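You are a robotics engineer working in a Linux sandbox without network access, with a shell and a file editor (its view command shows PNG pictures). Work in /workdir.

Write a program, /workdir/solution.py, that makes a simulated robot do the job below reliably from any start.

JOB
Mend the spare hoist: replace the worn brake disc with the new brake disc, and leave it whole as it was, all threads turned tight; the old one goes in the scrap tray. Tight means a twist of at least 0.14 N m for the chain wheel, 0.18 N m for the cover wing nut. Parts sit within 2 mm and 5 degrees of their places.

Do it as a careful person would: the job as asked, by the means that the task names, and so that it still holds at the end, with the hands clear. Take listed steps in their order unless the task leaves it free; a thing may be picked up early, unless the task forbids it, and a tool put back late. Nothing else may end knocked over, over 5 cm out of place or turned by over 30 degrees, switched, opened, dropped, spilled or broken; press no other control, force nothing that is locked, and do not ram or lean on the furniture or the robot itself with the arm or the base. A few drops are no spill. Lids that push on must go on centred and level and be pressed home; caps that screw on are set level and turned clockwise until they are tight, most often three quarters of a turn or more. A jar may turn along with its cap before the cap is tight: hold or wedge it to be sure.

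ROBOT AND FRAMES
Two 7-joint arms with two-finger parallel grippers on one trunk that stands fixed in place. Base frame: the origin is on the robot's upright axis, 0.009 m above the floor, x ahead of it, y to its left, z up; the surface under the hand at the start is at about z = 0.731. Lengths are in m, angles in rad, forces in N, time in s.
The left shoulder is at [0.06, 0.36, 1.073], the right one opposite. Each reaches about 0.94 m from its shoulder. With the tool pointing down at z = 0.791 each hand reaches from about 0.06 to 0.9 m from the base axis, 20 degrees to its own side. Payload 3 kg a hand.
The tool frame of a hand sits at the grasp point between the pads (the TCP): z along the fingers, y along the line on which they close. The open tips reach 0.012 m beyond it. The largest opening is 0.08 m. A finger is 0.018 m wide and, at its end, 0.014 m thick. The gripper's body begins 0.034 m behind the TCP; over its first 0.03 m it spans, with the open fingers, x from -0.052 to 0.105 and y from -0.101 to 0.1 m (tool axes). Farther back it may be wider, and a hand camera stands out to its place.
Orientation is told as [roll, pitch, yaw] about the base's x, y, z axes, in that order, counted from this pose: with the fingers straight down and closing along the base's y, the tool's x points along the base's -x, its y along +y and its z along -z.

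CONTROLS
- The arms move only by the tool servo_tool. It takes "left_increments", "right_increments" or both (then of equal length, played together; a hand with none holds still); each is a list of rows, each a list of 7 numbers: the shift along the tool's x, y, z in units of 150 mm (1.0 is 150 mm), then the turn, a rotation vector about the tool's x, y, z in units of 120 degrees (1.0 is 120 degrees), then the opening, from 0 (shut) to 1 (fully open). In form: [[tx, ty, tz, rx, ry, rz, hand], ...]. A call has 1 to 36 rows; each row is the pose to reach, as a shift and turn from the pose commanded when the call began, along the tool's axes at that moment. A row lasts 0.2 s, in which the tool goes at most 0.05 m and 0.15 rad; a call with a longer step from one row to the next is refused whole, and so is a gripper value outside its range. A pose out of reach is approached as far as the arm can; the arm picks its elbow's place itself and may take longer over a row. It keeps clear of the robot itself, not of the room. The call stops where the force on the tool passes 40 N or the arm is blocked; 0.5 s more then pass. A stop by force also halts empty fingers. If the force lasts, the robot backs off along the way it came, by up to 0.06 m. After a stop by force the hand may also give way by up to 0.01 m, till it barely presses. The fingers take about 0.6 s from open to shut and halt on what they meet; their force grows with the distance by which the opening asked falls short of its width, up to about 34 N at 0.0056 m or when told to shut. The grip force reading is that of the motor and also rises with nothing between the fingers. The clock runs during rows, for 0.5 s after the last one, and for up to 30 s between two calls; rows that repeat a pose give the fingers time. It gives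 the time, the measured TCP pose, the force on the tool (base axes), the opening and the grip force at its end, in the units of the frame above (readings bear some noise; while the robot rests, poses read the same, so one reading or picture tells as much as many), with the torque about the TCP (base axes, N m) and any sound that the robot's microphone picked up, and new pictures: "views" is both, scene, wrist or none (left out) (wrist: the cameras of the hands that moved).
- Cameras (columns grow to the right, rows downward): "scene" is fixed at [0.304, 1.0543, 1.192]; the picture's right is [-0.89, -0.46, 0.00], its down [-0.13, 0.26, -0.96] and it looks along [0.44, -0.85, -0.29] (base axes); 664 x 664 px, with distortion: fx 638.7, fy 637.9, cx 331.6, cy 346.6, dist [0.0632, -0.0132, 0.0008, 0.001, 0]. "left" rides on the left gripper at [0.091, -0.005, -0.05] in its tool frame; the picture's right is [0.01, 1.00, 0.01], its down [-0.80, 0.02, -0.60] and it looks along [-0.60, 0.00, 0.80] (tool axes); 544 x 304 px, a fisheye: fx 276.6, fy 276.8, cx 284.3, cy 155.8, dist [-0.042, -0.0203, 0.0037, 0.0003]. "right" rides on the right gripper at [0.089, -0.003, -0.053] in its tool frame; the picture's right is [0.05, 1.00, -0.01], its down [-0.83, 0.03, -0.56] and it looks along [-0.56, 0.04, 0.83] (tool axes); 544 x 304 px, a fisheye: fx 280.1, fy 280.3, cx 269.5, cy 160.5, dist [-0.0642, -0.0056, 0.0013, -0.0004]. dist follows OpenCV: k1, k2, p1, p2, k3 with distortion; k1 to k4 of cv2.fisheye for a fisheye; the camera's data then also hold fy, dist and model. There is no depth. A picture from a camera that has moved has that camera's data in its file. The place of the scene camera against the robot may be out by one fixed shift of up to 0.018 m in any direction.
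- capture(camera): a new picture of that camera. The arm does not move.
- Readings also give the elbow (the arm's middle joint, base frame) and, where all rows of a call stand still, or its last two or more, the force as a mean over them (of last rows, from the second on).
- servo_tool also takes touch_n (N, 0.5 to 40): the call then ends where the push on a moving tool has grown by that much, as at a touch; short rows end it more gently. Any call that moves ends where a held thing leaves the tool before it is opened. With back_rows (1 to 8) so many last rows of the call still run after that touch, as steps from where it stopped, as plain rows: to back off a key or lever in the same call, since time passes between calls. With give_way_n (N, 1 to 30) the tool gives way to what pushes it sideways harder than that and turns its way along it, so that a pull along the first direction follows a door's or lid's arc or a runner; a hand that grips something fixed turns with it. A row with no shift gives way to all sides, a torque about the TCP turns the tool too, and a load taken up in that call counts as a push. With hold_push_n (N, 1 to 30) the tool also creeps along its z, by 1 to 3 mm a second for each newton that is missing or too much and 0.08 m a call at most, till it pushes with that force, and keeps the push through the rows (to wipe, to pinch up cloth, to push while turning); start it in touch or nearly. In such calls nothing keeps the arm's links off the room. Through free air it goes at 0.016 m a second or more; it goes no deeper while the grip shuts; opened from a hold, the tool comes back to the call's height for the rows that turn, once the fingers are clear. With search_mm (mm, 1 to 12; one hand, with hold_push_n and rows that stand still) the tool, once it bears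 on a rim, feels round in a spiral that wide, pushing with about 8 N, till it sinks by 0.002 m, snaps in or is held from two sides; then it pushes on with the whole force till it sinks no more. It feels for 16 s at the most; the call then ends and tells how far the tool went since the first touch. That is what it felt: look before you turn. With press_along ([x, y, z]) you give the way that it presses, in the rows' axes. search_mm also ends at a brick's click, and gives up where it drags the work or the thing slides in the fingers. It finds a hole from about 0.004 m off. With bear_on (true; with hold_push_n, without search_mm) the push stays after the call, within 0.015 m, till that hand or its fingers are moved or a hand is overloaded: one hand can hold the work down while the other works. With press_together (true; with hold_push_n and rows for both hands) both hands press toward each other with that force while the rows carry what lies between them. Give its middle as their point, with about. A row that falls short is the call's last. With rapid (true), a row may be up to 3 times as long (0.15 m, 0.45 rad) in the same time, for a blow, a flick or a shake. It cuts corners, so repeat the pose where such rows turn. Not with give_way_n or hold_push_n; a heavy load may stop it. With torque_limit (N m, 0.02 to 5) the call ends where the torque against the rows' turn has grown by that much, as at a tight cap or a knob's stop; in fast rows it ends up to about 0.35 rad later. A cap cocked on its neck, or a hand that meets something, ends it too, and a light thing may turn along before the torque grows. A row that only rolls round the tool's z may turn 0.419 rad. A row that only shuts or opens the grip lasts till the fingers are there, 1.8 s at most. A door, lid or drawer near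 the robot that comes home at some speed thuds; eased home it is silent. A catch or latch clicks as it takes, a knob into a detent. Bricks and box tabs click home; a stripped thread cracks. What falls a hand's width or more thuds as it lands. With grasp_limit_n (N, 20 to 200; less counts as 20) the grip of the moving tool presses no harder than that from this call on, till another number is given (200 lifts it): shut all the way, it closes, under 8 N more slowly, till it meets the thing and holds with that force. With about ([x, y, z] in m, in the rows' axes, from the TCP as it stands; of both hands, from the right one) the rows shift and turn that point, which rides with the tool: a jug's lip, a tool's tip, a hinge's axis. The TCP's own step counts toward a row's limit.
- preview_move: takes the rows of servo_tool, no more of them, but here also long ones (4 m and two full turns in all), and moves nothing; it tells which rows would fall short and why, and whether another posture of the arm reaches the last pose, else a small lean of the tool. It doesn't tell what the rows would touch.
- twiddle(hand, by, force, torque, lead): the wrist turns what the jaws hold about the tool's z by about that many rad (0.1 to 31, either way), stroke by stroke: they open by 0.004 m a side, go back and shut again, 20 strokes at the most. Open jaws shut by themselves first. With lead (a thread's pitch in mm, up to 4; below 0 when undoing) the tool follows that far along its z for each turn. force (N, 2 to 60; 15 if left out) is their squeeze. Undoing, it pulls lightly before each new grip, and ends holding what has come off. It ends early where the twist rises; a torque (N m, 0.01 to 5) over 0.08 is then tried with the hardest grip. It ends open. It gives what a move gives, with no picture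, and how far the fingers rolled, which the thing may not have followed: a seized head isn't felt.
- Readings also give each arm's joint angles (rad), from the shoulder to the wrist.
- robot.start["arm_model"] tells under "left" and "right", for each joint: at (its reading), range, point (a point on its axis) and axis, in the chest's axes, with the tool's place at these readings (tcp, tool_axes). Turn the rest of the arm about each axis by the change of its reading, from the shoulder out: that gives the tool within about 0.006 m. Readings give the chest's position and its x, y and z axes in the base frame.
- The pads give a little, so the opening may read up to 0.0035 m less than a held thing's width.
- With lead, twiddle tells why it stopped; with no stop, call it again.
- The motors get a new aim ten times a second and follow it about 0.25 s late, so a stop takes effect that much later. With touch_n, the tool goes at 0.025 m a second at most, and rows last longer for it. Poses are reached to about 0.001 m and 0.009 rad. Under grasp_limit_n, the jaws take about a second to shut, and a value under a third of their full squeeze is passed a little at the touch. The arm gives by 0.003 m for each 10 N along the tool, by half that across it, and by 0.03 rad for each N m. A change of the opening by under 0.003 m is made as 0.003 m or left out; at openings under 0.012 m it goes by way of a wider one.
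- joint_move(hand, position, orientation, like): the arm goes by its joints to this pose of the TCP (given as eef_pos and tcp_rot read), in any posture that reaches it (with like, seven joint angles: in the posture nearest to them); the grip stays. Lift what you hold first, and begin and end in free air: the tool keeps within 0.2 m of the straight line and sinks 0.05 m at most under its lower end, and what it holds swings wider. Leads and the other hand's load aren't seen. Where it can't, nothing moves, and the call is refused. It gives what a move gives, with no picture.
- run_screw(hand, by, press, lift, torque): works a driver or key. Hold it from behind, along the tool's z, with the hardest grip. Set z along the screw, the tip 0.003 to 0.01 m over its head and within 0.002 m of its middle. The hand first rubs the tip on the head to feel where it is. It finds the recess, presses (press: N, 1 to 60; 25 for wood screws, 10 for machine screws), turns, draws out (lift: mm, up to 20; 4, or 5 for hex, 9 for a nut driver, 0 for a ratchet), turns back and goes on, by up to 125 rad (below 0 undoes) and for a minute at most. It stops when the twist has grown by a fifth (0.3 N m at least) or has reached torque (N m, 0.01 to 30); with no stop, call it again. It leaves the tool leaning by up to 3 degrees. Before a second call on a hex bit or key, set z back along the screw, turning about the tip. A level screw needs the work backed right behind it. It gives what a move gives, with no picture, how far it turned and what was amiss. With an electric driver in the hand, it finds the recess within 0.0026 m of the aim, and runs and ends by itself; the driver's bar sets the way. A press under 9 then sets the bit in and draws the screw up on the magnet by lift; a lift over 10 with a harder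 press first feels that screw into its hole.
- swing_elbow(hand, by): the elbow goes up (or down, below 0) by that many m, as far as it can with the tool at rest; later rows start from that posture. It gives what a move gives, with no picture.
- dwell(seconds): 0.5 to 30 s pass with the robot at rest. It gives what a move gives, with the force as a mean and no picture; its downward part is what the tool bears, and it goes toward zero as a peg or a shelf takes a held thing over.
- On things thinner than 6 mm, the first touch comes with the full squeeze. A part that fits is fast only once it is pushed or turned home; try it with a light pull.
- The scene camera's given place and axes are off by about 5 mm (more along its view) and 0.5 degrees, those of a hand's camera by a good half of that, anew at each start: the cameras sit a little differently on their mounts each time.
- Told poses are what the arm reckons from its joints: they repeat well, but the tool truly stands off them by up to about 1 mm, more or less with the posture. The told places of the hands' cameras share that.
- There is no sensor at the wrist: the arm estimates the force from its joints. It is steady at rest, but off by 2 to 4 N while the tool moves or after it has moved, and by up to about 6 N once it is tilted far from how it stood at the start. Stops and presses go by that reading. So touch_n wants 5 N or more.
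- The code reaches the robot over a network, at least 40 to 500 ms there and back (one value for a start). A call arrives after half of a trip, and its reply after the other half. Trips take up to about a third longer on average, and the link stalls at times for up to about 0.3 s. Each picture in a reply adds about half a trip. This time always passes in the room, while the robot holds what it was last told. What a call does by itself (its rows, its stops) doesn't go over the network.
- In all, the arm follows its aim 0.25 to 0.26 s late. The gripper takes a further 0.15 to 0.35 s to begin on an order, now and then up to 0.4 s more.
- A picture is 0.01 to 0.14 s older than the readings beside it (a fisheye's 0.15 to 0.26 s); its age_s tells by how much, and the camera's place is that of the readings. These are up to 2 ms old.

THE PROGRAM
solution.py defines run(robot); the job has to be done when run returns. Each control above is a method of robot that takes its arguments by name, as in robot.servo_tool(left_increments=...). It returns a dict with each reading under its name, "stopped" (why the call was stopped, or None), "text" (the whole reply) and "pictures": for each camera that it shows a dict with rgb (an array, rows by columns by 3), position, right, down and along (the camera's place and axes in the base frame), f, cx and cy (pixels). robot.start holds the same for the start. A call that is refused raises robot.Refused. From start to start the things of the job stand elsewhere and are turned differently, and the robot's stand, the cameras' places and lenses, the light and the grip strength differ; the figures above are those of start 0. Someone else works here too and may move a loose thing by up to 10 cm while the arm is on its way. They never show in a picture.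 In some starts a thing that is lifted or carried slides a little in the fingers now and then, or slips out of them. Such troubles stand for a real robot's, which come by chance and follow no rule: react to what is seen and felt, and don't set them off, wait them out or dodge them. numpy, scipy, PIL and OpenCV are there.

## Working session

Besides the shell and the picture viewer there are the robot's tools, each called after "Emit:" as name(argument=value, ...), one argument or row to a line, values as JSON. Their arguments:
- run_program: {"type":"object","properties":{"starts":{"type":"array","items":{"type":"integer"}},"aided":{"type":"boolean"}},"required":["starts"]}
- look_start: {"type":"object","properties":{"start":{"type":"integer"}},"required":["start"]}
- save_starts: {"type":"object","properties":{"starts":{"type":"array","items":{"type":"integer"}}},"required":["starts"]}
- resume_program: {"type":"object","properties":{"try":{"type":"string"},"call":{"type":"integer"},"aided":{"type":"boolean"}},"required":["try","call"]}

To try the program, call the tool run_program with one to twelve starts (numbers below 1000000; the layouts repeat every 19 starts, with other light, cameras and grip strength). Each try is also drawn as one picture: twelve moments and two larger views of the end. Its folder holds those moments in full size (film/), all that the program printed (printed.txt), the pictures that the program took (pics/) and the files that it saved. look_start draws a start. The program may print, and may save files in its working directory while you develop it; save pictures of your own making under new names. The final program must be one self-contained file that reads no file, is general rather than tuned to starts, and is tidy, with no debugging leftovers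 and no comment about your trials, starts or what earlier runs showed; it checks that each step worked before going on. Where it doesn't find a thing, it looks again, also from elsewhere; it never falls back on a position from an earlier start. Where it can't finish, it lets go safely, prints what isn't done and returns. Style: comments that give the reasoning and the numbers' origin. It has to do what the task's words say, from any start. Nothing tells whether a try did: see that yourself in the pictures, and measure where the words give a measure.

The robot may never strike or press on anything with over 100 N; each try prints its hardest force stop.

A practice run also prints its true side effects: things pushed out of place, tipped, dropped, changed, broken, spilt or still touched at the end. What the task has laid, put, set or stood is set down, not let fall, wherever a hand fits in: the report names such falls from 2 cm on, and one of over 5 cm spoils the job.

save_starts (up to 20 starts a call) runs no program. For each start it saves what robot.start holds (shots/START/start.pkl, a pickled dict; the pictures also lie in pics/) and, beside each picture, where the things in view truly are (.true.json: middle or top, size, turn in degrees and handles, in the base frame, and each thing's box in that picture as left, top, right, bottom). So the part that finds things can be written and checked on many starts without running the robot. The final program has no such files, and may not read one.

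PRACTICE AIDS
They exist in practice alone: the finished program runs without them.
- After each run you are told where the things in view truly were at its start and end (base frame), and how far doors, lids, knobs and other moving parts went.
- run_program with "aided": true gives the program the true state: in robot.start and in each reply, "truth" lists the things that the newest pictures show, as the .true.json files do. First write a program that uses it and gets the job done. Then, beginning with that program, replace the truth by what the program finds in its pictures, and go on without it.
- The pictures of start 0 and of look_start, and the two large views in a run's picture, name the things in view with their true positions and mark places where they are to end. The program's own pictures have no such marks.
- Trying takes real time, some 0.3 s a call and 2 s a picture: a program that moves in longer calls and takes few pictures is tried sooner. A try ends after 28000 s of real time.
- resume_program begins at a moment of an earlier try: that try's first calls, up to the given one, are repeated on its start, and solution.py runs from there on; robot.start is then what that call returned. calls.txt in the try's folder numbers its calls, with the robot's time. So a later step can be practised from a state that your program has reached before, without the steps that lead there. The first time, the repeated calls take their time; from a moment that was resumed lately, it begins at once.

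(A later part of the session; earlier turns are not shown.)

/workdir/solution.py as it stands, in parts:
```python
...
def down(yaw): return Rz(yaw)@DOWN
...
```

View /workdir/pics/m.png

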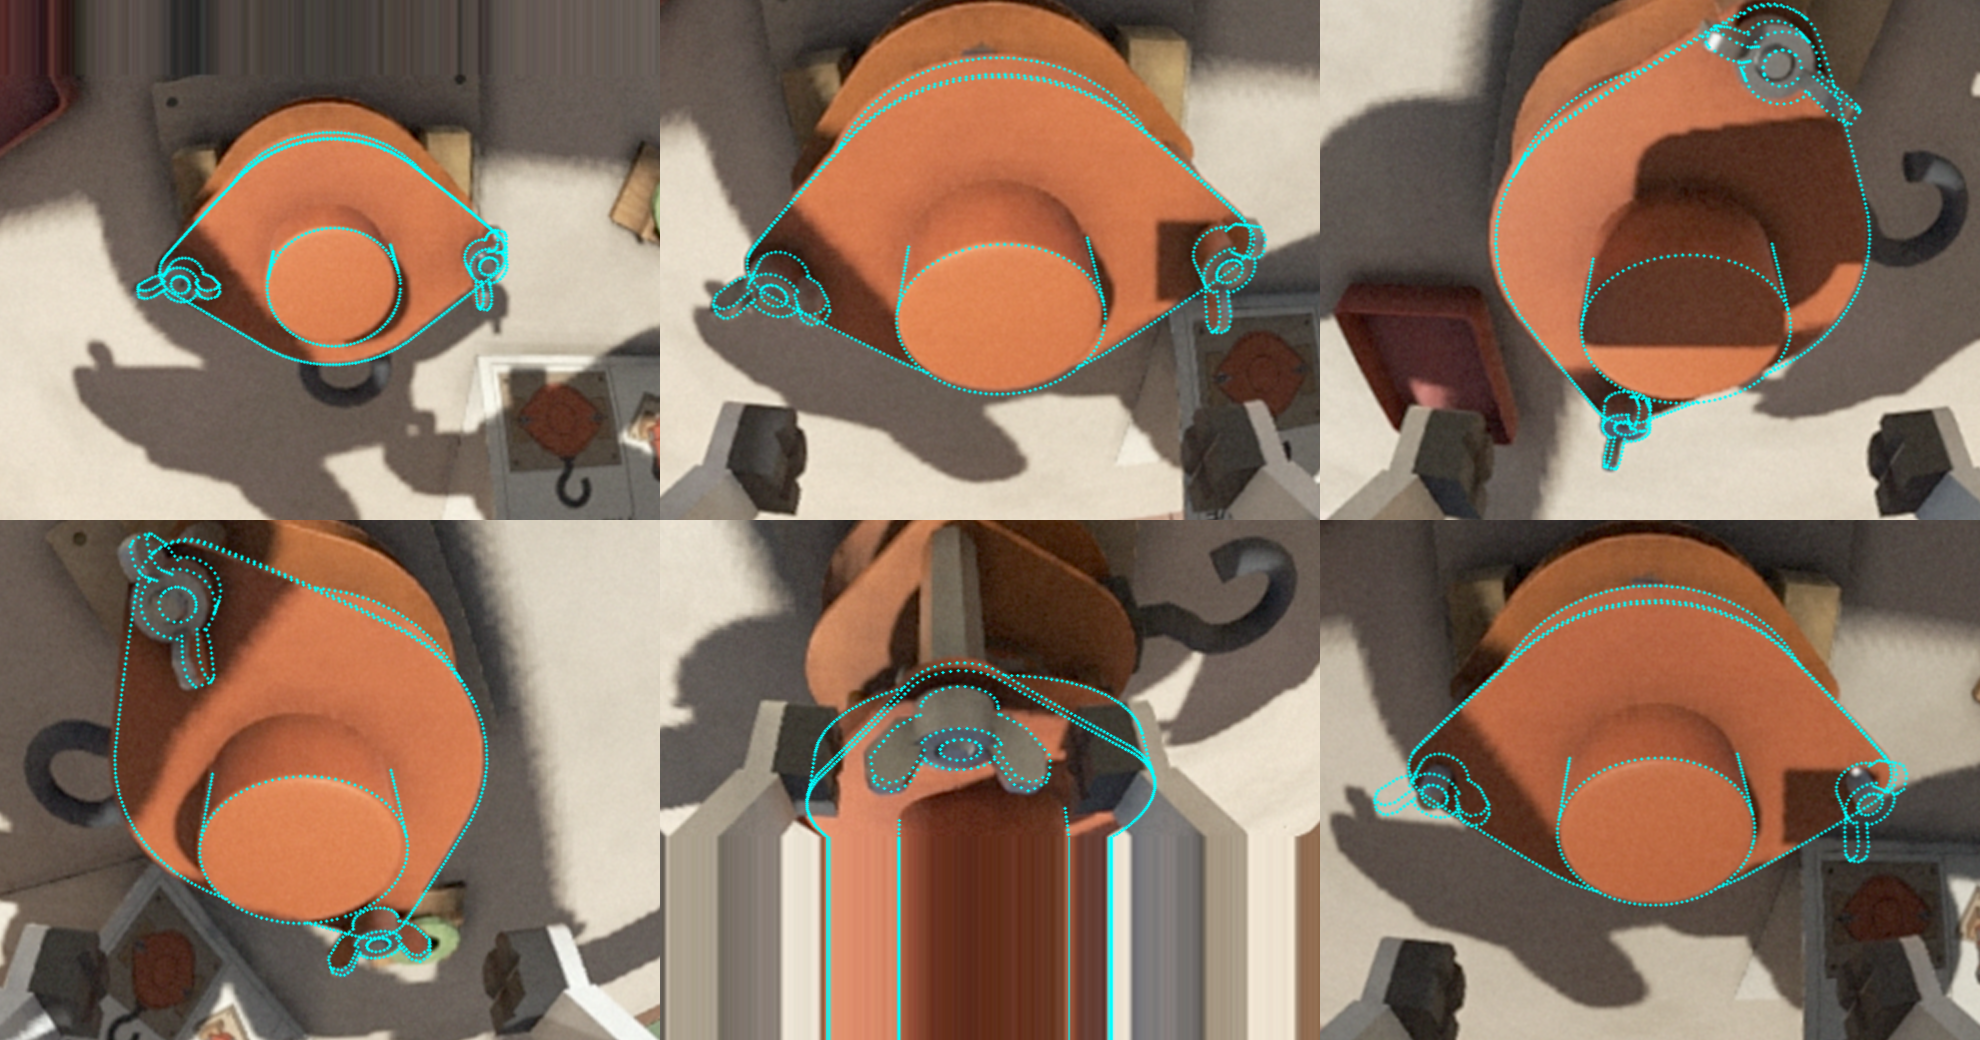

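```bash
cd /workdir; cat runs/003_start0/printed.txt | cut -c1-300 | tail -32; echo ....; cat runs/004_start0/printed.txt | cut -c1-260 | head -14; echo ...; cat runs/011_start0/printed.txt | cut -c1-260 | head -30; cat runs/010_start0/printed.txt | cut -c1-200 | head -30
```

```text
dw t=6.5 stop=None pos=[0.7259, 0.195, 0.9293] rot=[0.0, -0.004, -1.641] F=[0.6, 0.8, 1.7] T=[-0.1, 0.06, -0.09] w=0.08 ff=0.2 q=[0.195, 0.565, 0.056, 1.635, -0.033, 0.941, -1.379] []
x+.3 t=7.4 stop=None pos=[0.7259, 0.1951, 0.9293] rot=[0.0, -0.004, -1.641] F=[0.6, 0.8, 1.7] T=[-0.1, 0.06, -0.09] w=0.08 ff=0.1 q=[0.195, 0.565, 0.056, 1.635, -0.033, 0.941, -1.379] ["left joints allow a turn about the tool's z of: [2.618, -3.84]"]
x+.3 t=8.2 stop=None pos=[0.7259, 0.195, 0.9293] rot=[0.0, -0.004, -1.641] F=[0.7, 0.8, 1.7] T=[-0.09, 0.07, -0.09] w=0.08 ff=0.0 q=[0.195, 0.565, 0.056, 1.635, -0.033, 0.941, -1.379] ["left joints allow a turn about the tool's z of: [2.618, -3.84]"]
x+.3 t=9.1 stop=None pos=[0.7259, 0.1951, 0.9293] rot=[0.0, -0.004, -1.641] F=[0.6, 0.8, 1.7] T=[-0.1, 0.06, -0.1] w=0.08 ff=0.1 q=[0.195, 0.565, 0.056, 1.635, -0.033, 0.941, -1.379] ["left joints allow a turn about the tool's z of: [2.618, -3.84]"]
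x+.3 t=10.0 stop=None pos=[0.7263, 0.1963, 0.9295] rot=[0.0, -0.004, -1.641] F=[0.5, 1.0, 1.2] T=[-0.09, -0.02, -0.05] w=0.08 ff=0.1 q=[0.194, 0.565, 0.054, 1.634, -0.031, 0.941, -1.382] ["left joints allow a turn about the tool's z of: [2.618, -3.84]"]
dw t=11.6 stop=None pos=[0.7263, 0.1962, 0.9295] rot=[0.0, -0.004, -1.641] F=[0.6, 1.0, 1.2] T=[-0.1, -0.02, -0.04] w=0.08 ff=0.1 q=[0.194, 0.565, 0.054, 1.634, -0.033, 0.941, -1.382] []
x-.3 t=12.6 stop=None pos=[0.7262, 0.1958, 0.9294] rot=[0.0, -0.004, -1.641] F=[-0.2, 1.4, 0.8] T=[-0.12, -0.15, 0.03] w=0.08 ff=0.1 q=[0.194, 0.565, 0.056, 1.635, -0.033, 0.941, -1.381] ["left joints allow a turn about the tool's z of: [2.618, -3.84]"]
x-.3 t=13.5 stop=None pos=[0.7263, 0.1958, 0.9292] rot=[0.0, -0.004, -1.641] F=[-0.2, 1.3, 0.9] T=[-0.12, -0.14, 0.03] w=0.08 ff=0.0 q=[0.194, 0.567, 0.056, 1.635, -0.033, 0.941, -1.381] ["left joints allow a turn about the tool's z of: [2.618, -3.84]"]
x-.3 t=14.4 stop=None pos=[0.7257, 0.1946, 0.9291] rot=[0.0, -0.004, -1.641] F=[-0.2, 1.2, 0.8] T=[-0.09, -0.15, 0.03] w=0.08 ff=0.2 q=[0.195, 0.565, 0.056, 1.635, -0.033, 0.941, -1.379] ["left joints allow a turn about the tool's z of: [2.618, -3.84]"]
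x-.3 t=15.2 stop=None pos=[0.7257, 0.1947, 0.9292] rot=[0.0, -0.004, -1.641] F=[-0.3, 1.1, 0.9] T=[-0.08, -0.14, 0.03] w=0.08 ff=0.0 q=[0.195, 0.565, 0.056, 1.635, -0.033, 0.941, -1.379] ["left joints allow a turn about the tool's z of: [2.618, -3.84]"]
dw t=16.9 stop=None pos=[0.7257, 0.1947, 0.9292] rot=[0.0, -0.004, -1.641] F=[-0.3, 1.1, 0.9] T=[-0.08, -0.15, 0.03] w=0.08 ff=0.0 q=[0.195, 0.565, 0.056, 1.635, -0.033, 0.941, -1.379] []
a2 t=18.4 stop=None pos=[0.7266, 0.1949, 0.93] rot=[-0.005, 0.004, -1.641] F=[-0.2, 0.4, 1.0] T=[-0.06, -0.1, 0.05] w=0.046 ff=0.0 q=[0.199, 0.571, 0.052, 1.623, -0.038, 0.955, -1.375] ["left joints allow a turn about the tool's z of: [2.618, -3.84]"]
dn t=20.5 stop=None pos=[0.7267, 0.1952, 0.8797] rot=[0.003, -0.004, -1.641] F=[-0.2, -0.2, 1.4] T=[-0.02, -0.18, 0.0] w=0.046 ff=0.0 q=[0.192, 0.641, 0.058, 1.651, -0.042, 0.848, -1.375] ["left joints allow a turn about the tool's z of: [2.618, -3.84]"]
shut t=22.0 stop=None pos=[0.7262, 0.1954, 0.8799] rot=[0.002, -0.004, -1.641] F=[-2.4, 0.3, 1.7] T=[-0.06, -0.03, 0.02] w=0.0327 ff=34.2 q=[0.192, 0.639, 0.058, 1.651, -0.04, 0.85, -1.375] ["left joints allow a turn about the tool's z of: [2.618, -3.84]"]
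[([0.726, 0.195, 0.873], 176.0, 0, [0.864, 0.882]), ([0.738, 0.071, 0.872], -91.0, 0, [0.863, 0.882])]
turn t=23.5 stop=None pos=[0.7266, 0.1954, 0.88] rot=[0.0, -0.004, -1.111] F=[-0.4, -1.1, 1.1] T=[0.12, -0.13, -0.12] w=0.0327 ff=34.2 q=[0.269, 0.639, -0.033, 1.651, 0.03, 0.848, -0.888] ["left joints allow a turn about the tool's z of: [3.142, -3.316]"]
[([0.726, 0.195, 0.873], -153.0, 0, [0.864, 0.883]), ([0.738, 0.071, 0.872], -91.0, 0, [0.863, 0.882])]
turn t=24.8 stop=None pos=[0.7268, 0.1956, 0.88] rot=[0.0, -0.005, -0.592] F=[0.3, 1.3, 1.2] T=[-0.02, -0.02, 0.06] w=0.0327 ff=33.9 q=[0.346, 0.642, -0.12, 1.651, 0.098, 0.85, -0.408] ["left joints allow a turn about the tool's z of: [3.665, -2.793]"]
[([0.726, 0.195, 0.873], -123.0, 0, [0.864, 0.883]), ([0.738, 0.071, 0.872], -91.0, 0, [0.863, 0.882])]
turn t=26.1 stop=None pos=[0.7269, 0.196, 0.8801] rot=[0.0, -0.005, -0.066] F=[2.9, 0.3, 1.8] T=[0.04, -0.14, 0.04] w=0.0327 ff=34.1 q=[0.45, 0.654, -0.246, 1.649, 0.195, 0.855, 0.061] ["left joints allow a turn about the tool's z of: [4.189, -2.269]"]
[([0.726, 0.195, 0.874], -93.0, 0, [0.864, 0.883]), ([0.738, 0.071, 0.872], -91.0, 0, [0.863, 0.882])]
turn t=27.3 stop=None pos=[0.7269, 0.1963, 0.8803] rot=[-0.002, -0.005, 0.459] F=[1.0, 2.4, 1.9] T=[-0.06, 0.03, 0.0] w=0.0327 ff=34.4 q=[0.525, 0.668, -0.333, 1.646, 0.265, 0.867, 0.545] ["left joints allow a turn about the tool's z of: [4.712, -1.745]"]
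[([0.726, 0.195, 0.874], -63.0, 0, [0.864, 0.883]), ([0.738, 0.071, 0.872], -91.0, 0, [0.863, 0.882])]
turn t=28.6 stop=None pos=[0.7267, 0.1966, 0.8804] rot=[-0.002, -0.005, 0.979] F=[1.4, 3.5, 1.3] T=[-0.11, -0.06, 0.08] w=0.0327 ff=34.1 q=[0.597, 0.686, -0.421, 1.642, 0.335, 0.881, 1.026] ["left joints allow a turn about the tool's z of: [5.236, -1.222]"]
[([0.726, 0.195, 0.874], -33.0, 0, [0.864, 0.883]), ([0.738, 0.071, 0.872], -91.0, 0, [0.863, 0.882])]
turn t=29.9 stop=None pos=[0.7261, 0.1966, 0.8807] rot=[-0.002, -0.004, 1.501] F=[-0.8, 4.0, 2.5] T=[-0.07, 0.01, -0.04] w=0.0327 ff=33.4 q=[0.665, 0.709, -0.506, 1.637, 0.408, 0.901, 1.506] ["left joints allow a turn about the tool's z of: [5.76, -0.698]"]
[([0.726, 0.195, 0.874], -3.0, 0, [0.865, 0.883]), ([0.738, 0.071, 0.872], -91.0, 0, [0.863, 0.882])]
open t=31.3 stop=None pos=[0.7261, 0.1964, 0.8807] rot=[-0.002, -0.004, 1.499] F=[0.9, 1.0, 1.8] T=[-0.08, 0.0, -0.06] w=0.0457 ff=0.1 q=[0.665, 0.709, -0.504, 1.639, 0.407, 0.901, 1.506] ["left joints allow a turn about the tool's z of: [5.76, -0.698]"]
[([0.726, 0.195, 0.874], -3.0, 0, [0.865, 0.883]), ([0.738, 0.071, 0.872], -91.0, 0, [0.863, 0.882])]
back t=34.0 stop=None pos=[0.7263, 0.1957, 0.8798] rot=[0.007, -0.002, -1.64] F=[0.8, 0.2, 2.2] T=[-0.03, -0.08, 0.07] w=0.0457 ff=0.1 q=[0.18, 0.637, 0.072, 1.658, -0.058, 0.841, -1.365] ["left joints allow a turn about the tool's z of: [2.618, -3.84]"]
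tw t=45.2 stop=None pos=[0.726, 0.1967, 0.8811] rot=[0.0, 0.0, 1.501] F=[0.6, -0.5, 0.2] T=[0.1, 0.03, -0.05] w=0.0509 ff=0.1 q=[0.627, 0.696, -0.459, 1.639, 0.37, 0.895, 1.527] ['fingers rolled: -3.142', 'strokes: 2']
[([0.726, 0.195, 0.874], 177.0, 0, [0.865, 0.884]), ([0.738, 0.071, 0.872], -91.0, 0, [0.863, 0.882])]
....
turn t=52.1 stop=None pos=[0.7261, 0.1953, 0.8815] rot=[0.0, 0.0, 1.506] F=[-1.5, -3.4, 1.1] T=[0.02, -0.19, -0.14] w=0.0327 ff=33.2 ['left: [5.76, -0.698]']
[([0.726, 0.195, 0.875], -3.0, 0, [0.866, 0.884]), ([0.738, 0.071, 0.872], -91.0, 0, [0.863, 0.882])]
pull t=53.4 stop=None pos=[0.7261, 0.1953, 0.8815] rot=[0.001, 0.0, 1.506] F=[-0.2, -3.6, -4.3] T=[0.02, -0.23, -0.14] w=0.0327 ff=33.9 ['left: [5.76, -0.698]']
[([0.726, 0.195, 0.875], -3.0, 0, [0.866, 0.884]), ([0.738, 0.071, 0.872], -91.0, 0, [0.863, 0.882])]
turn t=61.6 stop=None pos=[0.7262, 0.1959, 0.8822] rot=[-0.002, 0.002, 1.504] F=[2.3, -2.0, 1.5] T=[-0.16, -0.02, 0.02] w=0.0327 ff=33.5 ['left: [5.76, -0.698]']
[([0.726, 0.195, 0.876], 177.0, 0, [0.866, 0.885]), ([0.738, 0.071, 0.872], -91.0, 0, [0.863, 0.882])]
pull t=62.8 stop=None pos=[0.7262, 0.1959, 0.8822] rot=[-0.002, 0.002, 1.504] F=[4.6, -2.8, -4.2] T=[-0.15, -0.11, 0.03] w=0.0327 ff=34.2 ['left: [5.76, -0.698]']
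[([0.726, 0.195, 0.876], 177.0, 0, [0.866, 0.885]), ([0.738, 0.071, 0.872], -91.0, 0, [0.863, 0.882])]
turn t=71.2 stop=None pos=[0.7261, 0.1956, 0.8834] rot=[-0.002, 0.002, 1.506] F=[0.3, -2.3, 1.0] T=[-0.14, -0.12, -0.14] w=0.0326 ff=34.3 ['left: [5.76, -0.698]']
[([0.726, 0.195, 0.876], -2.0, 0, [0.867, 0.885]), ([0.738, 0.071, 0.872], -91.0, 0, [0.863, 0.882])]
pull t=72.4 stop=None pos=[0.7261, 0.1956, 0.8834] rot=[-0.002, 0.002, 1.506] F=[2.0, -2.9, -2.7] T=[-0.13, -0.15, -0.11] w=0.0326 ff=33.3 ['left: [5.76, -0.698]']
[([0.726, 0.195, 0.876], -2.0, 0, [0.867, 0.885]), ([0.738, 0.071, 0.872], -91.0, 0, [0.863, 0.882])]
turn t=80.2 stop=None pos=[0.726, 0.1955, 0.8835] rot=[0.0, 0.003, 1.508] F=[1.9, -3.2, 0.7] T=[-0.01, 0.06, 0.02] w=0.0327 ff=33.7 ['left: [5.76, -0.698]']
[([0.726, 0.195, 0.877], 178.0, 0, [0.868, 0.886]), ([0.738, 0.071, 0.872], -91.0, 0, [0.863, 0.882])]
...
shut t=539.6 stop=None pos=[0.4991, -0.0013, 0.7689] rot=[-0.002, -0.004, 0.033] F=[0.9, -1.4, 0.6] T=[0.14, -0.09, -0.02] w=0.0346 ff=34.1 ['left: [5.061, -2.094]']
   T: [('chain wheel', [0.499, -0.002, 0.748], 107.0, 0, [0.731, 0.764])]
touch t=546.2 stop=stopped in row 8 (left hand): the force  pos=[0.7328, 0.1325, 0.9074] rot=[0.0, 0.002, -0.002] F=[0.1, 0.5, -2.0] T=[-0.05, -0.03, -0.08] w=0.0346 ff=34.0 ['left: [4.189, -2.094]']
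   T: [('chain wheel', [0.733, 0.132, 0.886], 105.0, 1, [0.868, 0.904])]
turn t=549.9 stop=None pos=[0.7323, 0.1333, 0.9038] rot=[-0.002, -0.002, -3.137] F=[-2.0, 2.4, -3.0] T=[0.05, 0.03, -0.14] w=0.0346 ff=34.2 ['left: [1.047, -5.236]']
   T: [('chain wheel', [0.731, 0.132, 0.882], -75.0, 1, [0.865, 0.9])]
turn t=557.9 stop=None pos=[0.733, 0.1323, 0.9012] rot=[0.0, 0.0, 3.14] F=[-0.4, 0.8, 2.0] T=[-0.14, -0.14, -0.03] w=0.0 ff=26.5 ['left: [1.047, -5.236]']
   T: [('chain wheel', [0.732, 0.133, 0.863], -75.0, 0, [0.847, 0.88])]
turn t=566.6 stop=None pos=[0.7329, 0.1328, 0.8988] rot=[0.0, 0.005, 3.138] F=[0.6, 0.5, 2.8] T=[-0.11, 0.02, -0.1] w=0.0 ff=23.6 ['left: [1.047, -5.236]']
   T: [('chain wheel', [0.732, 0.133, 0.863], -75.0, 0, [0.847, 0.88])]
turn t=574.6 stop=None pos=[0.7331, 0.1326, 0.8958] rot=[-0.002, 0.004, 3.142] F=[-0.7, 0.6, 1.7] T=[-0.13, -0.02, -0.08] w=0.0 ff=26.6 ['left: [1.222, -5.236]']
   T: [('chain wheel', [0.732, 0.133, 0.863], -75.0, 0, [0.847, 0.88])]
turn t=582.4 stop=None pos=[0.7328, 0.1325, 0.8927] rot=[-0.002, 0.004, 3.138] F=[-1.6, 1.6, 1.5] T=[-0.19, -0.21, -0.12] w=0.0 ff=25.9 ['left: [1.222, -5.236]']
   T: [('chain wheel', [0.732, 0.133, 0.863], -77.0, 0, [0.847, 0.88])]
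turn t=591.3 stop=None pos=[0.7324, 0.1319, 0.8926] rot=[0.003, 0.007, 3.138] F=[-3.1, -2.1, 6.2] T=[0.08, -0.17, -0.07] w=0.0 ff=23.9 ['left: [1.222, -5.236]']
   T: [('chain wheel', [0.732, 0.133, 0.863], -105.0, 0, [0.846, 0.879])]
turn t=600.0 stop=None pos=[0.7313, 0.1343, 0.8867] rot=[0.0, 0.0, 3.135] F=[-5.9, 5.1, 3.4] T=[0.11, -0.05, -0.09] w=0.0345 ff=33.6 ['left: [1.222, -5.236]']
   T: [('chain wheel', [0.732, 0.133, 0.86], 74.0, 0, [0.843, 0.877])]
more t=606.3 stop=None pos=[0.733, 0.1338, 0.8868] rot=[-0.004, 0.0, -0.03] F=[-2.1, 2.8, 3.4] T=[-0.22, -0.14, -0.01] w=0.0345 ff=34.0 ['left: [4.189, -2.094]']
   T: [('chain wheel', [0.732, 0.133, 0.86], 72.0, 0, [0.843, 0.877])]
more t=607.6 stop=None pos=[0.733, 0.1338, 0.8867] rot=[-0.003, 0.0, -0.059] F=[-1.5, 3.0, 2.8] T=[-0.1, -0.1, -0.05] w=0.0345 ff=34.2 ['left: [4.189, -2.094]']
   T: [('chain wheel', [0.732, 0.133, 0.86], 70.0, 0, [0.843, 0.877])]
more t=608.8 stop=None pos=[0.733, 0.1337, 0.8867] rot=[-0.004, 0.002, -0.091] F=[-1.6, 1.6, 2.1] T=[0.14, -0.19, 0.0] w=0.0345 ff=33.7 ['left: [4.189, -2.269]']
   T: [('chain wheel', [0.732, 0.133, 0.86], 69.0, 0, [0.843, 0.876])]
more t=610.1 stop=None pos=[0.733, 0.1337, 0.8867] rot=[-0.004, 0.001, -0.115] F=[-1.9, 1.5, 1.6] T=[0.11, -0.12, -0.02] w=0.0345 ff=33.8 ['left: [4.189, -2.269]']
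   T: [('chain wheel', [0.732, 0.133, 0.86], 67.0, 0, [0.843, 0.876])]
more t=611.4 stop=None pos=[0.7329, 0.1337, 0.8866] rot=[-0.002, -0.002, -0.152] F=[-1.6, 0.5, 1.3] T=[0.07, -0.03, -0.05] w=0.0345 ff=33.9 ['left: [4.189, -2.269]']
   T: [('chain wheel', [0.732, 0.133, 0.86], 65.0, 0, [0.843, 0.876])]
more t=612.6 stop=None pos=[0.7329, 0.1337, 0.8866] rot=[-0.002, -0.002, -0.178] F=[-2.3, 0.4, 1.6] T=[0.12, -0.14, 0.04] w=0.0345 ff=34.4 ['left: [4.189, -2.269]']
   T: [('chain wheel', [0.732, 0.133, 0.86], 64.0, 0, [0.843, 0.876])]
shut t=539.6 stop=None pos=[0.4994, -0.0013, 0.765] rot=[0.0, 0.002, 0.031] F=[0.8, -0.2, 0.5] T=[0.01, 0.02, 0.03] w=0.0346 ff=34.2 ['left: [5.061, -2.094]']
   T: [('chain wheel', [0.499, -0.002, 0.748], 107.0, 0, [0.731, 0.764])]
over t=546.0 stop=None pos=[0.7325, 0.1336, 0.9301] rot=[-0.004, 0.003, 1.502] F=[-0.5, 0.6, -3.4] T=[-0.13, -0.09, -0.14] w=0.0346 ff=34.1 ['left: [5.76, -0.524]']
   T: [('chain wheel', [0.732, 0.133, 0.912], -169.0, 0, [0.896, 0.929])]
touch t=549.5 stop=stopped in row 14 (left hand): the force pos=[0.732, 0.1333, 0.8812] rot=[-0.002, 0.003, 1.502] F=[-1.7, 0.5, -0.6] T=[-0.01, 0.23, 0.03] w=0.0346 ff=34.1 ['left: [5.76, -0.524]']
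   T: [('chain wheel', [0.732, 0.133, 0.863], -169.0, 0, [0.847, 0.88])]
press t=550.6 stop=None pos=[0.732, 0.1333, 0.8812] rot=[-0.002, 0.003, 1.502] F=[1.9, -1.1, 2.4] T=[0.0, 0.2, -0.03] w=0.0346 ff=34.1 ['left: [5.76, -0.524]']
   T: [('chain wheel', [0.732, 0.133, 0.863], -169.0, 0, [0.847, 0.88])]
turn t=553.9 stop=None pos=[0.7323, 0.1344, 0.8784] rot=[0.0, 0.002, -1.636] F=[-1.1, -0.6, 5.0] T=[-0.1, -0.12, -0.12] w=0.0346 ff=34.2 ['left: [2.618, -3.665]']
   T: [('chain wheel', [0.732, 0.133, 0.86], 11.0, 0, [0.844, 0.877])]
turn t=563.5 stop=None pos=[0.7323, 0.1338, 0.8767] rot=[0.0, -0.003, -1.628] F=[-1.0, 1.4, 8.8] T=[-0.17, -0.05, -0.17] w=0.0357 ff=33.7 ['left: [2.618, -3.665]']
   T: [('chain wheel', [0.732, 0.133, 0.86], -7.0, 0, [0.844, 0.877])]
turn t=571.9 stop=None pos=[0.7322, 0.1336, 0.8765] rot=[0.0, -0.002, -1.635] F=[-4.5, 1.9, 13.4] T=[-0.03, 0.22, -0.18] w=0.0354 ff=33.8 ['left: [2.618, -3.665]']
   T: [('chain wheel', [0.732, 0.133, 0.86], -12.0, 0, [0.844, 0.877])]
turn t=579.7 stop=None pos=[0.7321, 0.1332, 0.8762] rot=[0.002, -0.002, -1.639] F=[-4.7, 2.6, 18.0] T=[-0.2, 0.05, -0.15] w=0.0348 ff=33.9 ['left: [2.618, -3.665]']
   T: [('chain wheel', [0.732, 0.133, 0.86], -18.0, 0, [0.843, 0.877])]
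turn t=586.8 stop=None pos=[0.7321, 0.1326, 0.8765] rot=[0.0, -0.004, -1.644] F=[-0.4, -5.7, 4.4] T=[-0.04, 0.28, 0.06] w=0.0346 ff=34.3 ['left: [2.618, -3.665]', 'stops so far: 1, the hardest at 40 N
   T: [('chain wheel', [0.732, 0.133, 0.86], -19.0, 0, [0.843, 0.877])]
turn t=594.4 stop=None pos=[0.7321, 0.1313, 0.8763] rot=[0.0, -0.005, -1.63] F=[-0.4, -6.4, 7.1] T=[0.08, 0.41, -0.04] w=0.0353 ff=34.5 ['left: [2.618, -3.665]', 'stops so far: 1, the hardest at 40 N'
   T: [('chain wheel', [0.732, 0.133, 0.86], -43.0, 0, [0.843, 0.876])]
turn t=601.6 stop=None pos=[0.7318, 0.131, 0.8757] rot=[0.002, -0.005, -1.632] F=[-4.9, -5.9, 12.9] T=[0.08, 0.29, -0.03] w=0.0355 ff=33.5 ['left: [2.618, -3.665]', 'stops so far: 1, the hardest at 40
   T: [('chain wheel', [0.732, 0.133, 0.859], -57.0, 0, [0.843, 0.876])]
more t=607.2 stop=None pos=[0.7328, 0.1374, 0.8787] rot=[-0.002, 0.002, 1.457] F=[-10.5, 6.2, 18.1] T=[0.16, 0.26, -0.12] w=0.0355 ff=34.1 ['left: [5.76, -0.698]', 'stops so far: 1, the hardest at 40 
   T: [('chain wheel', [0.732, 0.133, 0.862], 107.0, 0, [0.845, 0.879])]
more t=608.5 stop=None pos=[0.733, 0.1374, 0.8786] rot=[-0.002, 0.002, 1.407] F=[-11.5, 4.9, 19.5] T=[0.0, 0.23, -0.06] w=0.0355 ff=34.3 ['left: [5.76, -0.698]', 'stops so far: 1, the hardest at 40 N'
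   T: [('chain wheel', [0.732, 0.133, 0.862], 104.0, 0, [0.845, 0.878])]
more t=609.8 stop=None pos=[0.733, 0.1374, 0.8785] rot=[-0.002, 0.002, 1.354] F=[-7.8, 4.2, 13.7] T=[-0.18, -0.11, -0.07] w=0.0355 ff=33.9 ['left: [5.76, -0.698]', 'stops so far: 1, the hardest at 40 
   T: [('chain wheel', [0.732, 0.133, 0.862], 101.0, 0, [0.845, 0.878])]
more t=611.0 stop=None pos=[0.7331, 0.1373, 0.8784] rot=[-0.002, 0.002, 1.306] F=[-8.8, 3.7, 18.1] T=[0.22, 0.55, -0.06] w=0.0355 ff=34.4 ['left: [5.585, -0.873]', 'stops so far: 1, the hardest at 40 
   T: [('chain wheel', [0.732, 0.133, 0.862], 98.0, 0, [0.845, 0.878])]
```

```bash
cd /workdir; grep -n twiddle runs/*/calls.txt | cut -c1-220 | sort -u -k2 | head
cat > src/a_head.py <<'EOF'
"""Replace the worn brake disc of the spare hoist."""

import cv2
import numpy as np
from scipy.optimize import least_squares
from scipy.spatial import ConvexHull
from scipy.spatial.transform import Rotation

UP = np.array([0.0, 0.0, 1.0])


class Trouble(Exception):
    """A step did not work, and trying it again did not help."""


def about_z(angle):
    return Rotation.from_euler("z", angle).as_matrix()


def nearest(angle, target, period=2 * np.pi):
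    """The angle, give or take whole periods, that lies closest to `target`."""
    return target + (angle - target + period / 2) % period - period / 2


EOF
cat > src/c_arm.py <<'EOF'


# --------------------------------------------------------------------------
# The arms
# --------------------------------------------------------------------------

DOWN = np.diag([-1.0, 1.0, -1.0])  # The tool's axes with the fingers straight down.
ROW_UNITS = np.r_[[0.15] * 3, [np.radians(120)] * 3, 0.08]


def attitude(yaw, lean):
    """The tool's axes, turned by `yaw` and leaning so that the camera's side rises."""
    return about_z(yaw) @ DOWN @ Rotation.from_euler("y", lean).as_matrix()


class Arm:
    """One arm. A pose is [x, y, z, yaw, lean, opening], with the yaw not wrapped."""

    def __init__(self, robot, side):
        self.robot, self.side = robot, side
        self.sign = 1 if side == "left" else -1
        self.read(robot.start)
        closing, fingers = self.axes[:, 1], self.axes[:, 2]
        yaw = nearest(np.arctan2(-closing[0], closing[1]), -1.2 * self.sign)
        self.aim = np.r_[self.position, yaw, np.arctan2(self.axes[2, 0], -fingers[2]), self.width]
        self.aim_axes = self.axes
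        self.plan = []

    def read(self, reply):
        self.reply = reply
        self.position, turn, self.force, self.torque, self.width = (
            np.array(reply[f"{self.side}_{name}"])
            for name in ("eef_pos", "tcp_rot", "force", "ft_torque", "grip_width"))
        self.axes = Rotation.from_euler("xyz", turn).as_matrix() @ DOWN

    @property
    def yaw(self):
        return nearest(np.arctan2(-self.axes[0, 1], self.axes[1, 1]), self.aim[3])

    def then(self, at=None, z=None, yaw=None, lean=None, opening=None, step=0.04, turn=0.14, rest=0):
        """Add a straight leg to the plan, in rows of at most `step` and `turn`, and `rest` still rows."""
        start = self.plan[-1] if self.plan else self.aim
        goal = start.copy()
        if at is not None:
            goal[:len(at)] = at
        for index, value in enumerate((z, yaw, lean, opening), 2):
            if value is not None:
                goal[index] = value
        change = goal - start
        rows = int(np.ceil(max(np.linalg.norm(change[:3]) / step, np.hypot(*change[3:5]) / turn, 1) - 1e-6))
        self.plan += [np.r_[start[:5] + change[:5] * min(row / rows, 1), goal[5]]
                      for row in range(1, rows + rest + 1)]
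        return self

    def play(self, **options):
        """Carry out the plan; False if it was stopped."""
        plan, self.plan = np.array(self.plan), []
        while len(plan):
            poses, plan = plan[:36], plan[36:]
            rows, turn = [], np.zeros(3)
            for pose in poses:
                last, turn = turn, Rotation.from_matrix(self.aim_axes.T @ attitude(*pose[3:5])).as_rotvec()
                if turn @ last < -1:  # Past half a turn the rotation vector flips; carry it on instead.
                    turn *= 1 - 2 * np.pi / np.linalg.norm(turn)
                shift = self.aim_axes.T @ (pose - self.aim)[:3]
                rows.append((np.r_[shift, turn, pose[5]] / ROW_UNITS).tolist())
            self.read(self.robot.servo_tool(**{f"{self.side}_increments": rows}, **options))
            if self.reply["stopped"]:
                self.take_stop(np.vstack([self.aim, poses]))
                return False
            self.aim, self.aim_axes = poses[-1].copy(), attitude(*poses[-1, 3:5])
        return True

    def take_stop(self, poses):
        """After a stop the robot aims at the point of the way where the tool got to."""
        misses = [np.linalg.norm(pose[:3] - self.position) + 0.1 * np.linalg.norm(attitude(*pose[3:5]) - self.axes)
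                  for pose in poses[1:]]
        self.aim = poses[1 + np.argmin(misses)].copy()
        moving = np.ptp(poses[:, :4], axis=0) > 1e-5
        self.aim[:4] = np.where(moving, np.r_[self.position, self.yaw], self.aim[:4])
        self.aim_axes = attitude(*self.aim[3:5])

    def trim(self, share=0.5):
        """In free air, draw the reckoned aim toward the measured pose."""
        self.aim[:3] += share * (self.position - self.aim[:3])
        miss = Rotation.from_matrix(self.aim_axes.T @ self.axes).as_rotvec()
        self.aim_axes = self.aim_axes @ Rotation.from_rotvec(share * miss).as_matrix()
EOF
cat > dev/dbg.py <<'EOF'

def things(r):
    t=r.get('truth') or []
    return t['things'] if isinstance(t,dict) else t
def find(r,n): return [o for o in things(r) if o['name']==n]
def P(a,tag,*names):
    r=a.reply
    e=(a.position-a.aim[:3])*1000; m=Rotation.from_matrix(a.axes@a.aim_axes.T).as_rotvec()*1000
    ex=[l for l in r['text'].split('\n') if not l.startswith(('stopped in','left','right','chest','clock'))]
    print('%s t=%.0f p=%s yaw=%.3f e=%s m=%s F=%s T=%s w=%s %s %s'%(tag,r['clock'],a.position.tolist(),a.yaw,np.round(e,1).tolist(),np.round(m).astype(int).tolist(),a.force.tolist(),a.torque.tolist(),a.width,(r['stopped'] or '')[:110],ex or ''),
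          *[(o['name'][-5:],o['centre'][:2],o['yaw'],o['tilt'],o['foot_top_z'][0]) for o in things(r) if any(n in o['name'] for n in names)])
EOF
cat > dev/t1.py <<'EOF'
def run(robot):
    L=Arm(robot,'left'); L.aim[5]=0
    c=np.array([0.7322,0.1338])
    L.then(opening=0.06).then(z=0.93).then([0.6,0.1,0.95],yaw=-1.5,lean=0,rest=2).play(); P(L,'a'); L.trim(1)
    L.then([0.499,-0.001,0.81],yaw=0.03,rest=2).play(); P(L,'b'); L.trim()
    L.then([0.499,-0.001,0.769],rest=2).then(opening=0).play(views='wrist'); P(L,'shut','wheel')
    L.then(z=0.93).then(c,yaw=0.35,rest=2).play(); P(L,'over','wheel')
    for off in ([0.002,0],[0,-0.003],[-0.0025,0.0025],[0.001,0.0],[0,0.001],[-0.001,0],[0,-0.001],[0,0]):
        L.then(z=0.925).then(c+off,rest=2).play()
        L.then(z=0.875,step=0.004).play(touch_n=7); P(L,'touch %s'%off,'wheel')
        if L.position[2]>0.888:
            L.then(rest=2).play(search_mm=5,hold_push_n=8); P(L,'search','wheel')
            L.aim[:3]=L.position
            L.then(z=0.925,rest=2).play(); P(L,'up','wheel'); L.trim(1)
EOF
cat src/a_head.py src/c_arm.py dev/dbg.py dev/t1.py > solution.py
```

```text
runs/003_start0/calls.txt:30:30 45.2 s twiddle
```

Emit:
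resume_program(
  try="008_start0",
  call=293,
  aided=true,
)

```text
start 0: the program ran to its end; ended at 675 s after 34 calls; force stops 3, the hardest at 51 N; side effects: none; picture: runs/012_start0/film.png
truly, at the start (base frame, m): bronze backing ring middle [0.732, 0.133, 0.819], turned -85.0 degrees; ratchet middle [0.732, 0.133, 0.826], turned -85.0 degrees; new brake disc middle [0.721, 0.386, 0.75], turned 64.0 degrees; hoist cover middle [0.732, 0.133, 0.868], turned -85.0 degrees; chain wheel middle [0.732, 0.133, 0.853], turned -85.0 degrees; cover wing nut middle [0.726, 0.195, 0.873], turned 176.0 degrees; cover wing nut middle [0.738, 0.071, 0.872], turned -91.0 degrees; worn brake disc middle [0.732, 0.133, 0.833], turned -85.0 degrees; hoist scrap top [0.646, -0.1, 0.735], turned -69.0 degrees; scrap tray middle [0.646, -0.1, 0.745], turned -69.0 degrees
truly, at the end (base frame, m): bronze backing ring middle [0.732, 0.133, 0.819], turned -85.0 degrees; ratchet middle [0.732, 0.133, 0.826], turned -85.0 degrees; new brake disc middle [0.732, 0.133, 0.833], turned 64.0 degrees; hoist cover middle [0.531, 0.38, 0.752], turned -84.0 degrees; chain wheel middle [0.732, 0.133, 0.863], turned 88.0 degrees; shaft cap middle [0.551, 0.089, 0.738], turned -84.0 degrees; cover wing nut middle [0.55, 0.25, 0.74], turned -87.0 degrees; cover wing nut middle [0.548, 0.168, 0.74], turned -85.0 degrees; worn brake disc middle [0.646, -0.101, 0.738], turned -84.0 degrees; hoist scrap top [0.646, -0.1, 0.735], turned -69.0 degrees; disc rest middle [0.724, 0.385, 0.739], turned -105.0 degrees; scrap tray middle [0.646, -0.1, 0.745], turned -69.0 degrees; hoist leaflet middle [0.958, 0.471, 0.87], turned -89.0 degrees
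0.0, 0, 0.846)
touch [-0.001, 0] t=611 p=[0.7315, 0.1339, 0.8926] yaw=0.344 e=[0.3, 0.1, 0.0] m=[2, 1, -6] F=[0.2, -0.6, 0.6] T=[0.0, -0.12, -0.07] w=0.0 stopped in row 11 (left hand): the force on the tool changed by as much as was asked; the commanded pose now l ['stops so far: 3, the hardest at 51 N'] ('wheel', [0.732, 0.133], 90.0, 0, 0.846)
search t=628 p=[0.7219, 0.1367, 0.8925] yaw=0.300 e=[-9.3, 2.9, -0.1] m=[-4, -3, -50] F=[-7.0, 1.7, 12.2] T=[-0.02, -0.04, -0.11] w=0.0  ['the left tool went since the first touch: [-0.0094, 0.0026, 0.0]', 'stops so far: 3, the hardest at 51 N'] ('wheel', [0.732, 0.133], 91.0, 0, 0.846)
up t=630 p=[0.723, 0.1375, 0.9199] yaw=0.300 e=[1.1, 0.8, -5.1] m=[-3, -1, -50] F=[0.1, 0.1, 0.9] T=[0.02, 0.03, 0.04] w=0.0  ['stops so far: 3, the hardest at 51 N'] ('wheel', [0.732, 0.133], 91.0, 0, 0.846)
touch [0, -0.001] t=634 p=[0.7321, 0.1326, 0.8925] yaw=0.347 e=[-0.1, -0.2, 0.0] m=[4, 4, -3] F=[-1.0, 1.3, 1.6] T=[-0.09, -0.08, -0.03] w=0.0 stopped in row 11 (left hand): the force on the tool changed by as much as was asked; the commanded pose now l ['stops so far: 3, the hardest at 51 N'] ('wheel', [0.732, 0.133], 91.0, 0, 0.846)
search t=651 p=[0.7294, 0.1387, 0.8925] yaw=0.299 e=[-2.8, 5.9, 0.0] m=[2, 1, -51] F=[-7.7, 5.2, 9.8] T=[-0.04, -0.07, -0.09] w=0.0  ['the left tool went since the first touch: [-0.0026, 0.0064, 0.0]', 'stops so far: 3, the hardest at 51 N'] ('wheel', [0.732, 0.133], 89.0, 0, 0.846)
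up t=652 p=[0.7292, 0.1361, 0.9206] yaw=0.297 e=[-0.2, -2.6, -4.4] m=[1, -2, -53] F=[0.8, 0.7, 1.0] T=[-0.12, 0.04, -0.1] w=0.0  ['stops so far: 3, the hardest at 51 N'] ('wheel', [0.732, 0.133], 89.0, 0, 0.846)
touch [0, 0] t=657 p=[0.7323, 0.1342, 0.8926] yaw=0.351 e=[0.1, 0.4, 0.0] m=[2, 1, 1] F=[-0.1, 0.0, 2.0] T=[0.04, -0.15, 0.02] w=0.0 stopped in row 11 (left hand): the force on the tool changed by as much as was asked; the commanded pose now l ['stops so far: 3, the hardest at 51 N'] ('wheel', [0.732, 0.133], 89.0, 0, 0.846)
search t=674 p=[0.7302, 0.1404, 0.8924] yaw=0.295 e=[-2.0, 6.6, -0.2] m=[1, 3, -55] F=[-4.0, 1.5, 7.5] T=[-0.08, 0.03, -0.09] w=0.0  ['the left tool went since the first touch: [-0.0023, 0.0063, 0.0]', 'stops so far: 3, the hardest at 51 N'] ('wheel', [0.732, 0.133], 88.0, 0, 0.846)
up t=675 p=[0.7307, 0.1405, 0.9221] yaw=0.297 e=[0.5, 0.1, -2.9] m=[3, 2, -53] F=[-0.5, -1.5, 0.1] T=[0.16, -0.15, -0.1] w=0.0  ['stops so far: 3, the hardest at 51 N'] ('wheel', [0.732, 0.133], 88.0, 0, 0.846)
```

```bash
cd /workdir; head -14 runs/012_start0/printed.txt | cut -c1-400; tail -34 runs/012_start0/calls.txt | head -14
```

```text
a t=531 p=[0.5998, 0.099, 0.9502] yaw=-1.496 e=[-0.2, -1.0, 0.2] m=[2, 2, 4] F=[0.1, 0.7, 1.6] T=[-0.1, -0.13, -0.11] w=0.0596  
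b t=534 p=[0.4989, -0.0007, 0.8092] yaw=0.030 e=[-0.1, 0.3, -0.8] m=[-2, -3, 0] F=[0.1, 0.6, 0.1] T=[-0.09, -0.05, -0.08] w=0.0596  
shut t=537 p=[0.4993, -0.0009, 0.7695] yaw=0.030 e=[0.3, 0.1, 0.5] m=[-2, -3, 0] F=[0.5, -0.1, 1.4] T=[-0.11, -0.06, -0.06] w=0.0346   ('wheel', [0.499, -0.001], 107.0, 0, 0.731)
over t=540 p=[0.7325, 0.1335, 0.9297] yaw=0.347 e=[0.3, -0.3, -0.3] m=[2, 1, -3] F=[0.3, 0.7, -2.1] T=[-0.17, -0.04, -0.1] w=0.0346   ('wheel', [0.733, 0.133], 125.0, 0, 0.891)
touch [0.002, 0] t=544 p=[0.7342, 0.1338, 0.9078] yaw=0.347 e=[0.0, 0.0, 0.0] m=[2, 1, -3] F=[-1.0, 1.1, 0.0] T=[-0.11, -0.14, 0.0] w=0.0346 stopped in row 7 (left hand): the force on the tool changed by as much as was asked; the commanded pose now li  ('wheel', [0.734, 0.133], 125.0, 2, 0.867)
search t=550 p=[0.7315, 0.1335, 0.8851] yaw=0.346 e=[-2.7, -0.3, -22.7] m=[9, -32, -4] F=[-0.8, -0.7, 0.6] T=[-0.04, -0.03, 0.0] w=0.0346 stopped in row 3 (left hand): it sank and bears again, or is held from two sides; the commanded pose is now th ['the left tool went since the first touch: [-0.0029, 0.0001, -0.0227]'] ('wheel', [0.732, 0.133], 125.0, 0, 0.847)
up t=552 p=[0.7312, 0.1336, 0.8858] yaw=0.346 e=[-0.3, 0.1, 0.0] m=[11, -31, -4] F=[0.3, 1.3, -0.8] T=[-0.22, 0.03, 0.04] w=0.0346 stopped in row 2 (left hand): the force on the tool passed its limit at 40 N (the readings are from after the  ['stops so far: 1, the hardest at 40 N'] ('wheel', [0.732, 0.133], 124.0, 0, 0.847)
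touch [0, -0.003] t=554 p=[0.7311, 0.1334, 0.8875] yaw=0.345 e=[0.0, 0.0, 0.0] m=[5, -13, -5] F=[0.0, 2.2, -1.3] T=[-0.24, -0.02, -0.08] w=0.0345 stopped in row 3 (left hand): the force on the tool changed by as much as was asked; the commanded pose now li ['stops so far: 2, the hardest at 45 N'] ('wheel', [0.732, 0.133], 125.0, 0, 0.847)
touch [-0.0025, 0.0025] t=556 p=[0.7305, 0.1335, 0.8894] yaw=0.346 e=[0.0, 0.0, 0.0] m=[6, -5, -4] F=[-0.1, 1.5, -1.8] T=[-0.11, -0.08, -0.09] w=0.0345 stopped in row 2 (left hand): the force on the tool changed by as much as was asked; the commanded pose now li ['stops so far: 3, the hardest at 51 N'] ('wheel', [0.732, 0.133], 124.0, 0, 0.847)
search t=560 p=[0.7305, 0.1335, 0.8894] yaw=0.344 e=[0.0, 0.0, 0.0] m=[5, -13, -6] F=[0.3, 1.1, -0.2] T=[-0.09, -0.08, -0.14] w=0.0345 stopped in row 3 (left hand): it sank and bears again, or is held from two sides; the commanded pose is now th ['the left tool went since the first touch: [-0.0001, 0.0, 0.0]', 'stops so far: 3, the hardest at 51 N'] ('wheel', [0.732, 0.133], 124.0, 0, 0.847)
up t=562 p=[0.7303, 0.1324, 0.9262] yaw=0.344 e=[-0.2, -1.1, 0.0] m=[4, -11, -6] F=[0.5, -0.4, 0.6] T=[0.08, 0.0, -0.1] w=0.0 stopped in row 3 (left hand): the held thing left the tool; the commanded pose is now the measured one ['stops so far: 3, the hardest at 51 N'] ('wheel', [0.732, 0.133], 124.0, 0, 0.847)
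touch [0.001, 0.0] t=566 p=[0.733, 0.1342, 0.8931] yaw=0.353 e=[-0.2, 0.4, 0.0] m=[1, -3, 3] F=[0.1, 0.5, 2.3] T=[-0.03, -0.11, -0.04] w=0.0 stopped in row 11 (left hand): the force on the tool changed by as much as was asked; the commanded pose now l ['stops so far: 3, the hardest at 51 N'] ('wheel', [0.732, 0.133], 124.0, 0, 0.847)
search t=583 p=[0.7338, 0.1296, 0.8926] yaw=0.340 e=[0.6, -4.2, -0.5] m=[4, -1, -10] F=[-2.7, 8.3, 9.8] T=[0.09, 0.01, -0.01] w=0.0  ['the left tool went since the first touch: [0.0006, -0.0044, -0.0004]', 'stops so far: 3, the hardest at 51 N'] ('wheel', [0.732, 0.133], 93.0, 0, 0.846)
up t=584 p=[0.7325, 0.1265, 0.9209] yaw=0.337 e=[-1.3, -3.1, -4.1] m=[-1, 2, -13] F=[-1.4, -0.6, 0.7] T=[0.03, -0.16, -0.12] w=0.0  ['stops so far: 3, the hardest at 51 N'] ('wheel', [0.732, 0.133], 93.0, 0, 0.846)
294 530.6 s servo_tool
295 533.9 s servo_tool
296 536.8 s servo_tool
297 540.3 s servo_tool
298 541.8 s servo_tool
299 543.8 s servo_tool
300 550.5 s servo_tool
301 551.8 s servo_tool
302 553.0 s servo_tool
303 554.2 s servo_tool
304 555.3 s servo_tool
305 556.5 s servo_tool
306 560.4 s servo_tool
307 561.5 s servo_tool
```

```bash
cd /workdir; cat > dev/t1.py <<'EOF'
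def run(robot):
    L=Arm(robot,'left'); L.aim[5]=0
    c=np.array([0.7322,0.1338])
    z=0.8845
    L.then(opening=0.046).then([*c,z],yaw=0.35,lean=0,rest=2).play(); P(L,'a','wheel'); L.trim(.5)
    for k in range(3):
        L.then(opening=0).then(z=z-0.003,yaw=0.35-np.pi,turn=0.4,rest=2).play(); P(L,'turn','wheel'); z-=0.003
        L.then(opening=0.046).then(yaw=0.35,turn=0.4,rest=1).play(); P(L,'back','wheel')
    L.then(opening=0).play()
    for i in range(1,32):
        L.then(z=z-0.003*i*0.1/np.pi,yaw=0.35-i*0.1,rest=2).play(); P(L,'s','wheel','new')
EOF
cat src/a_head.py src/c_arm.py dev/dbg.py dev/t1.py > solution.py
```

```text
(no output)
```

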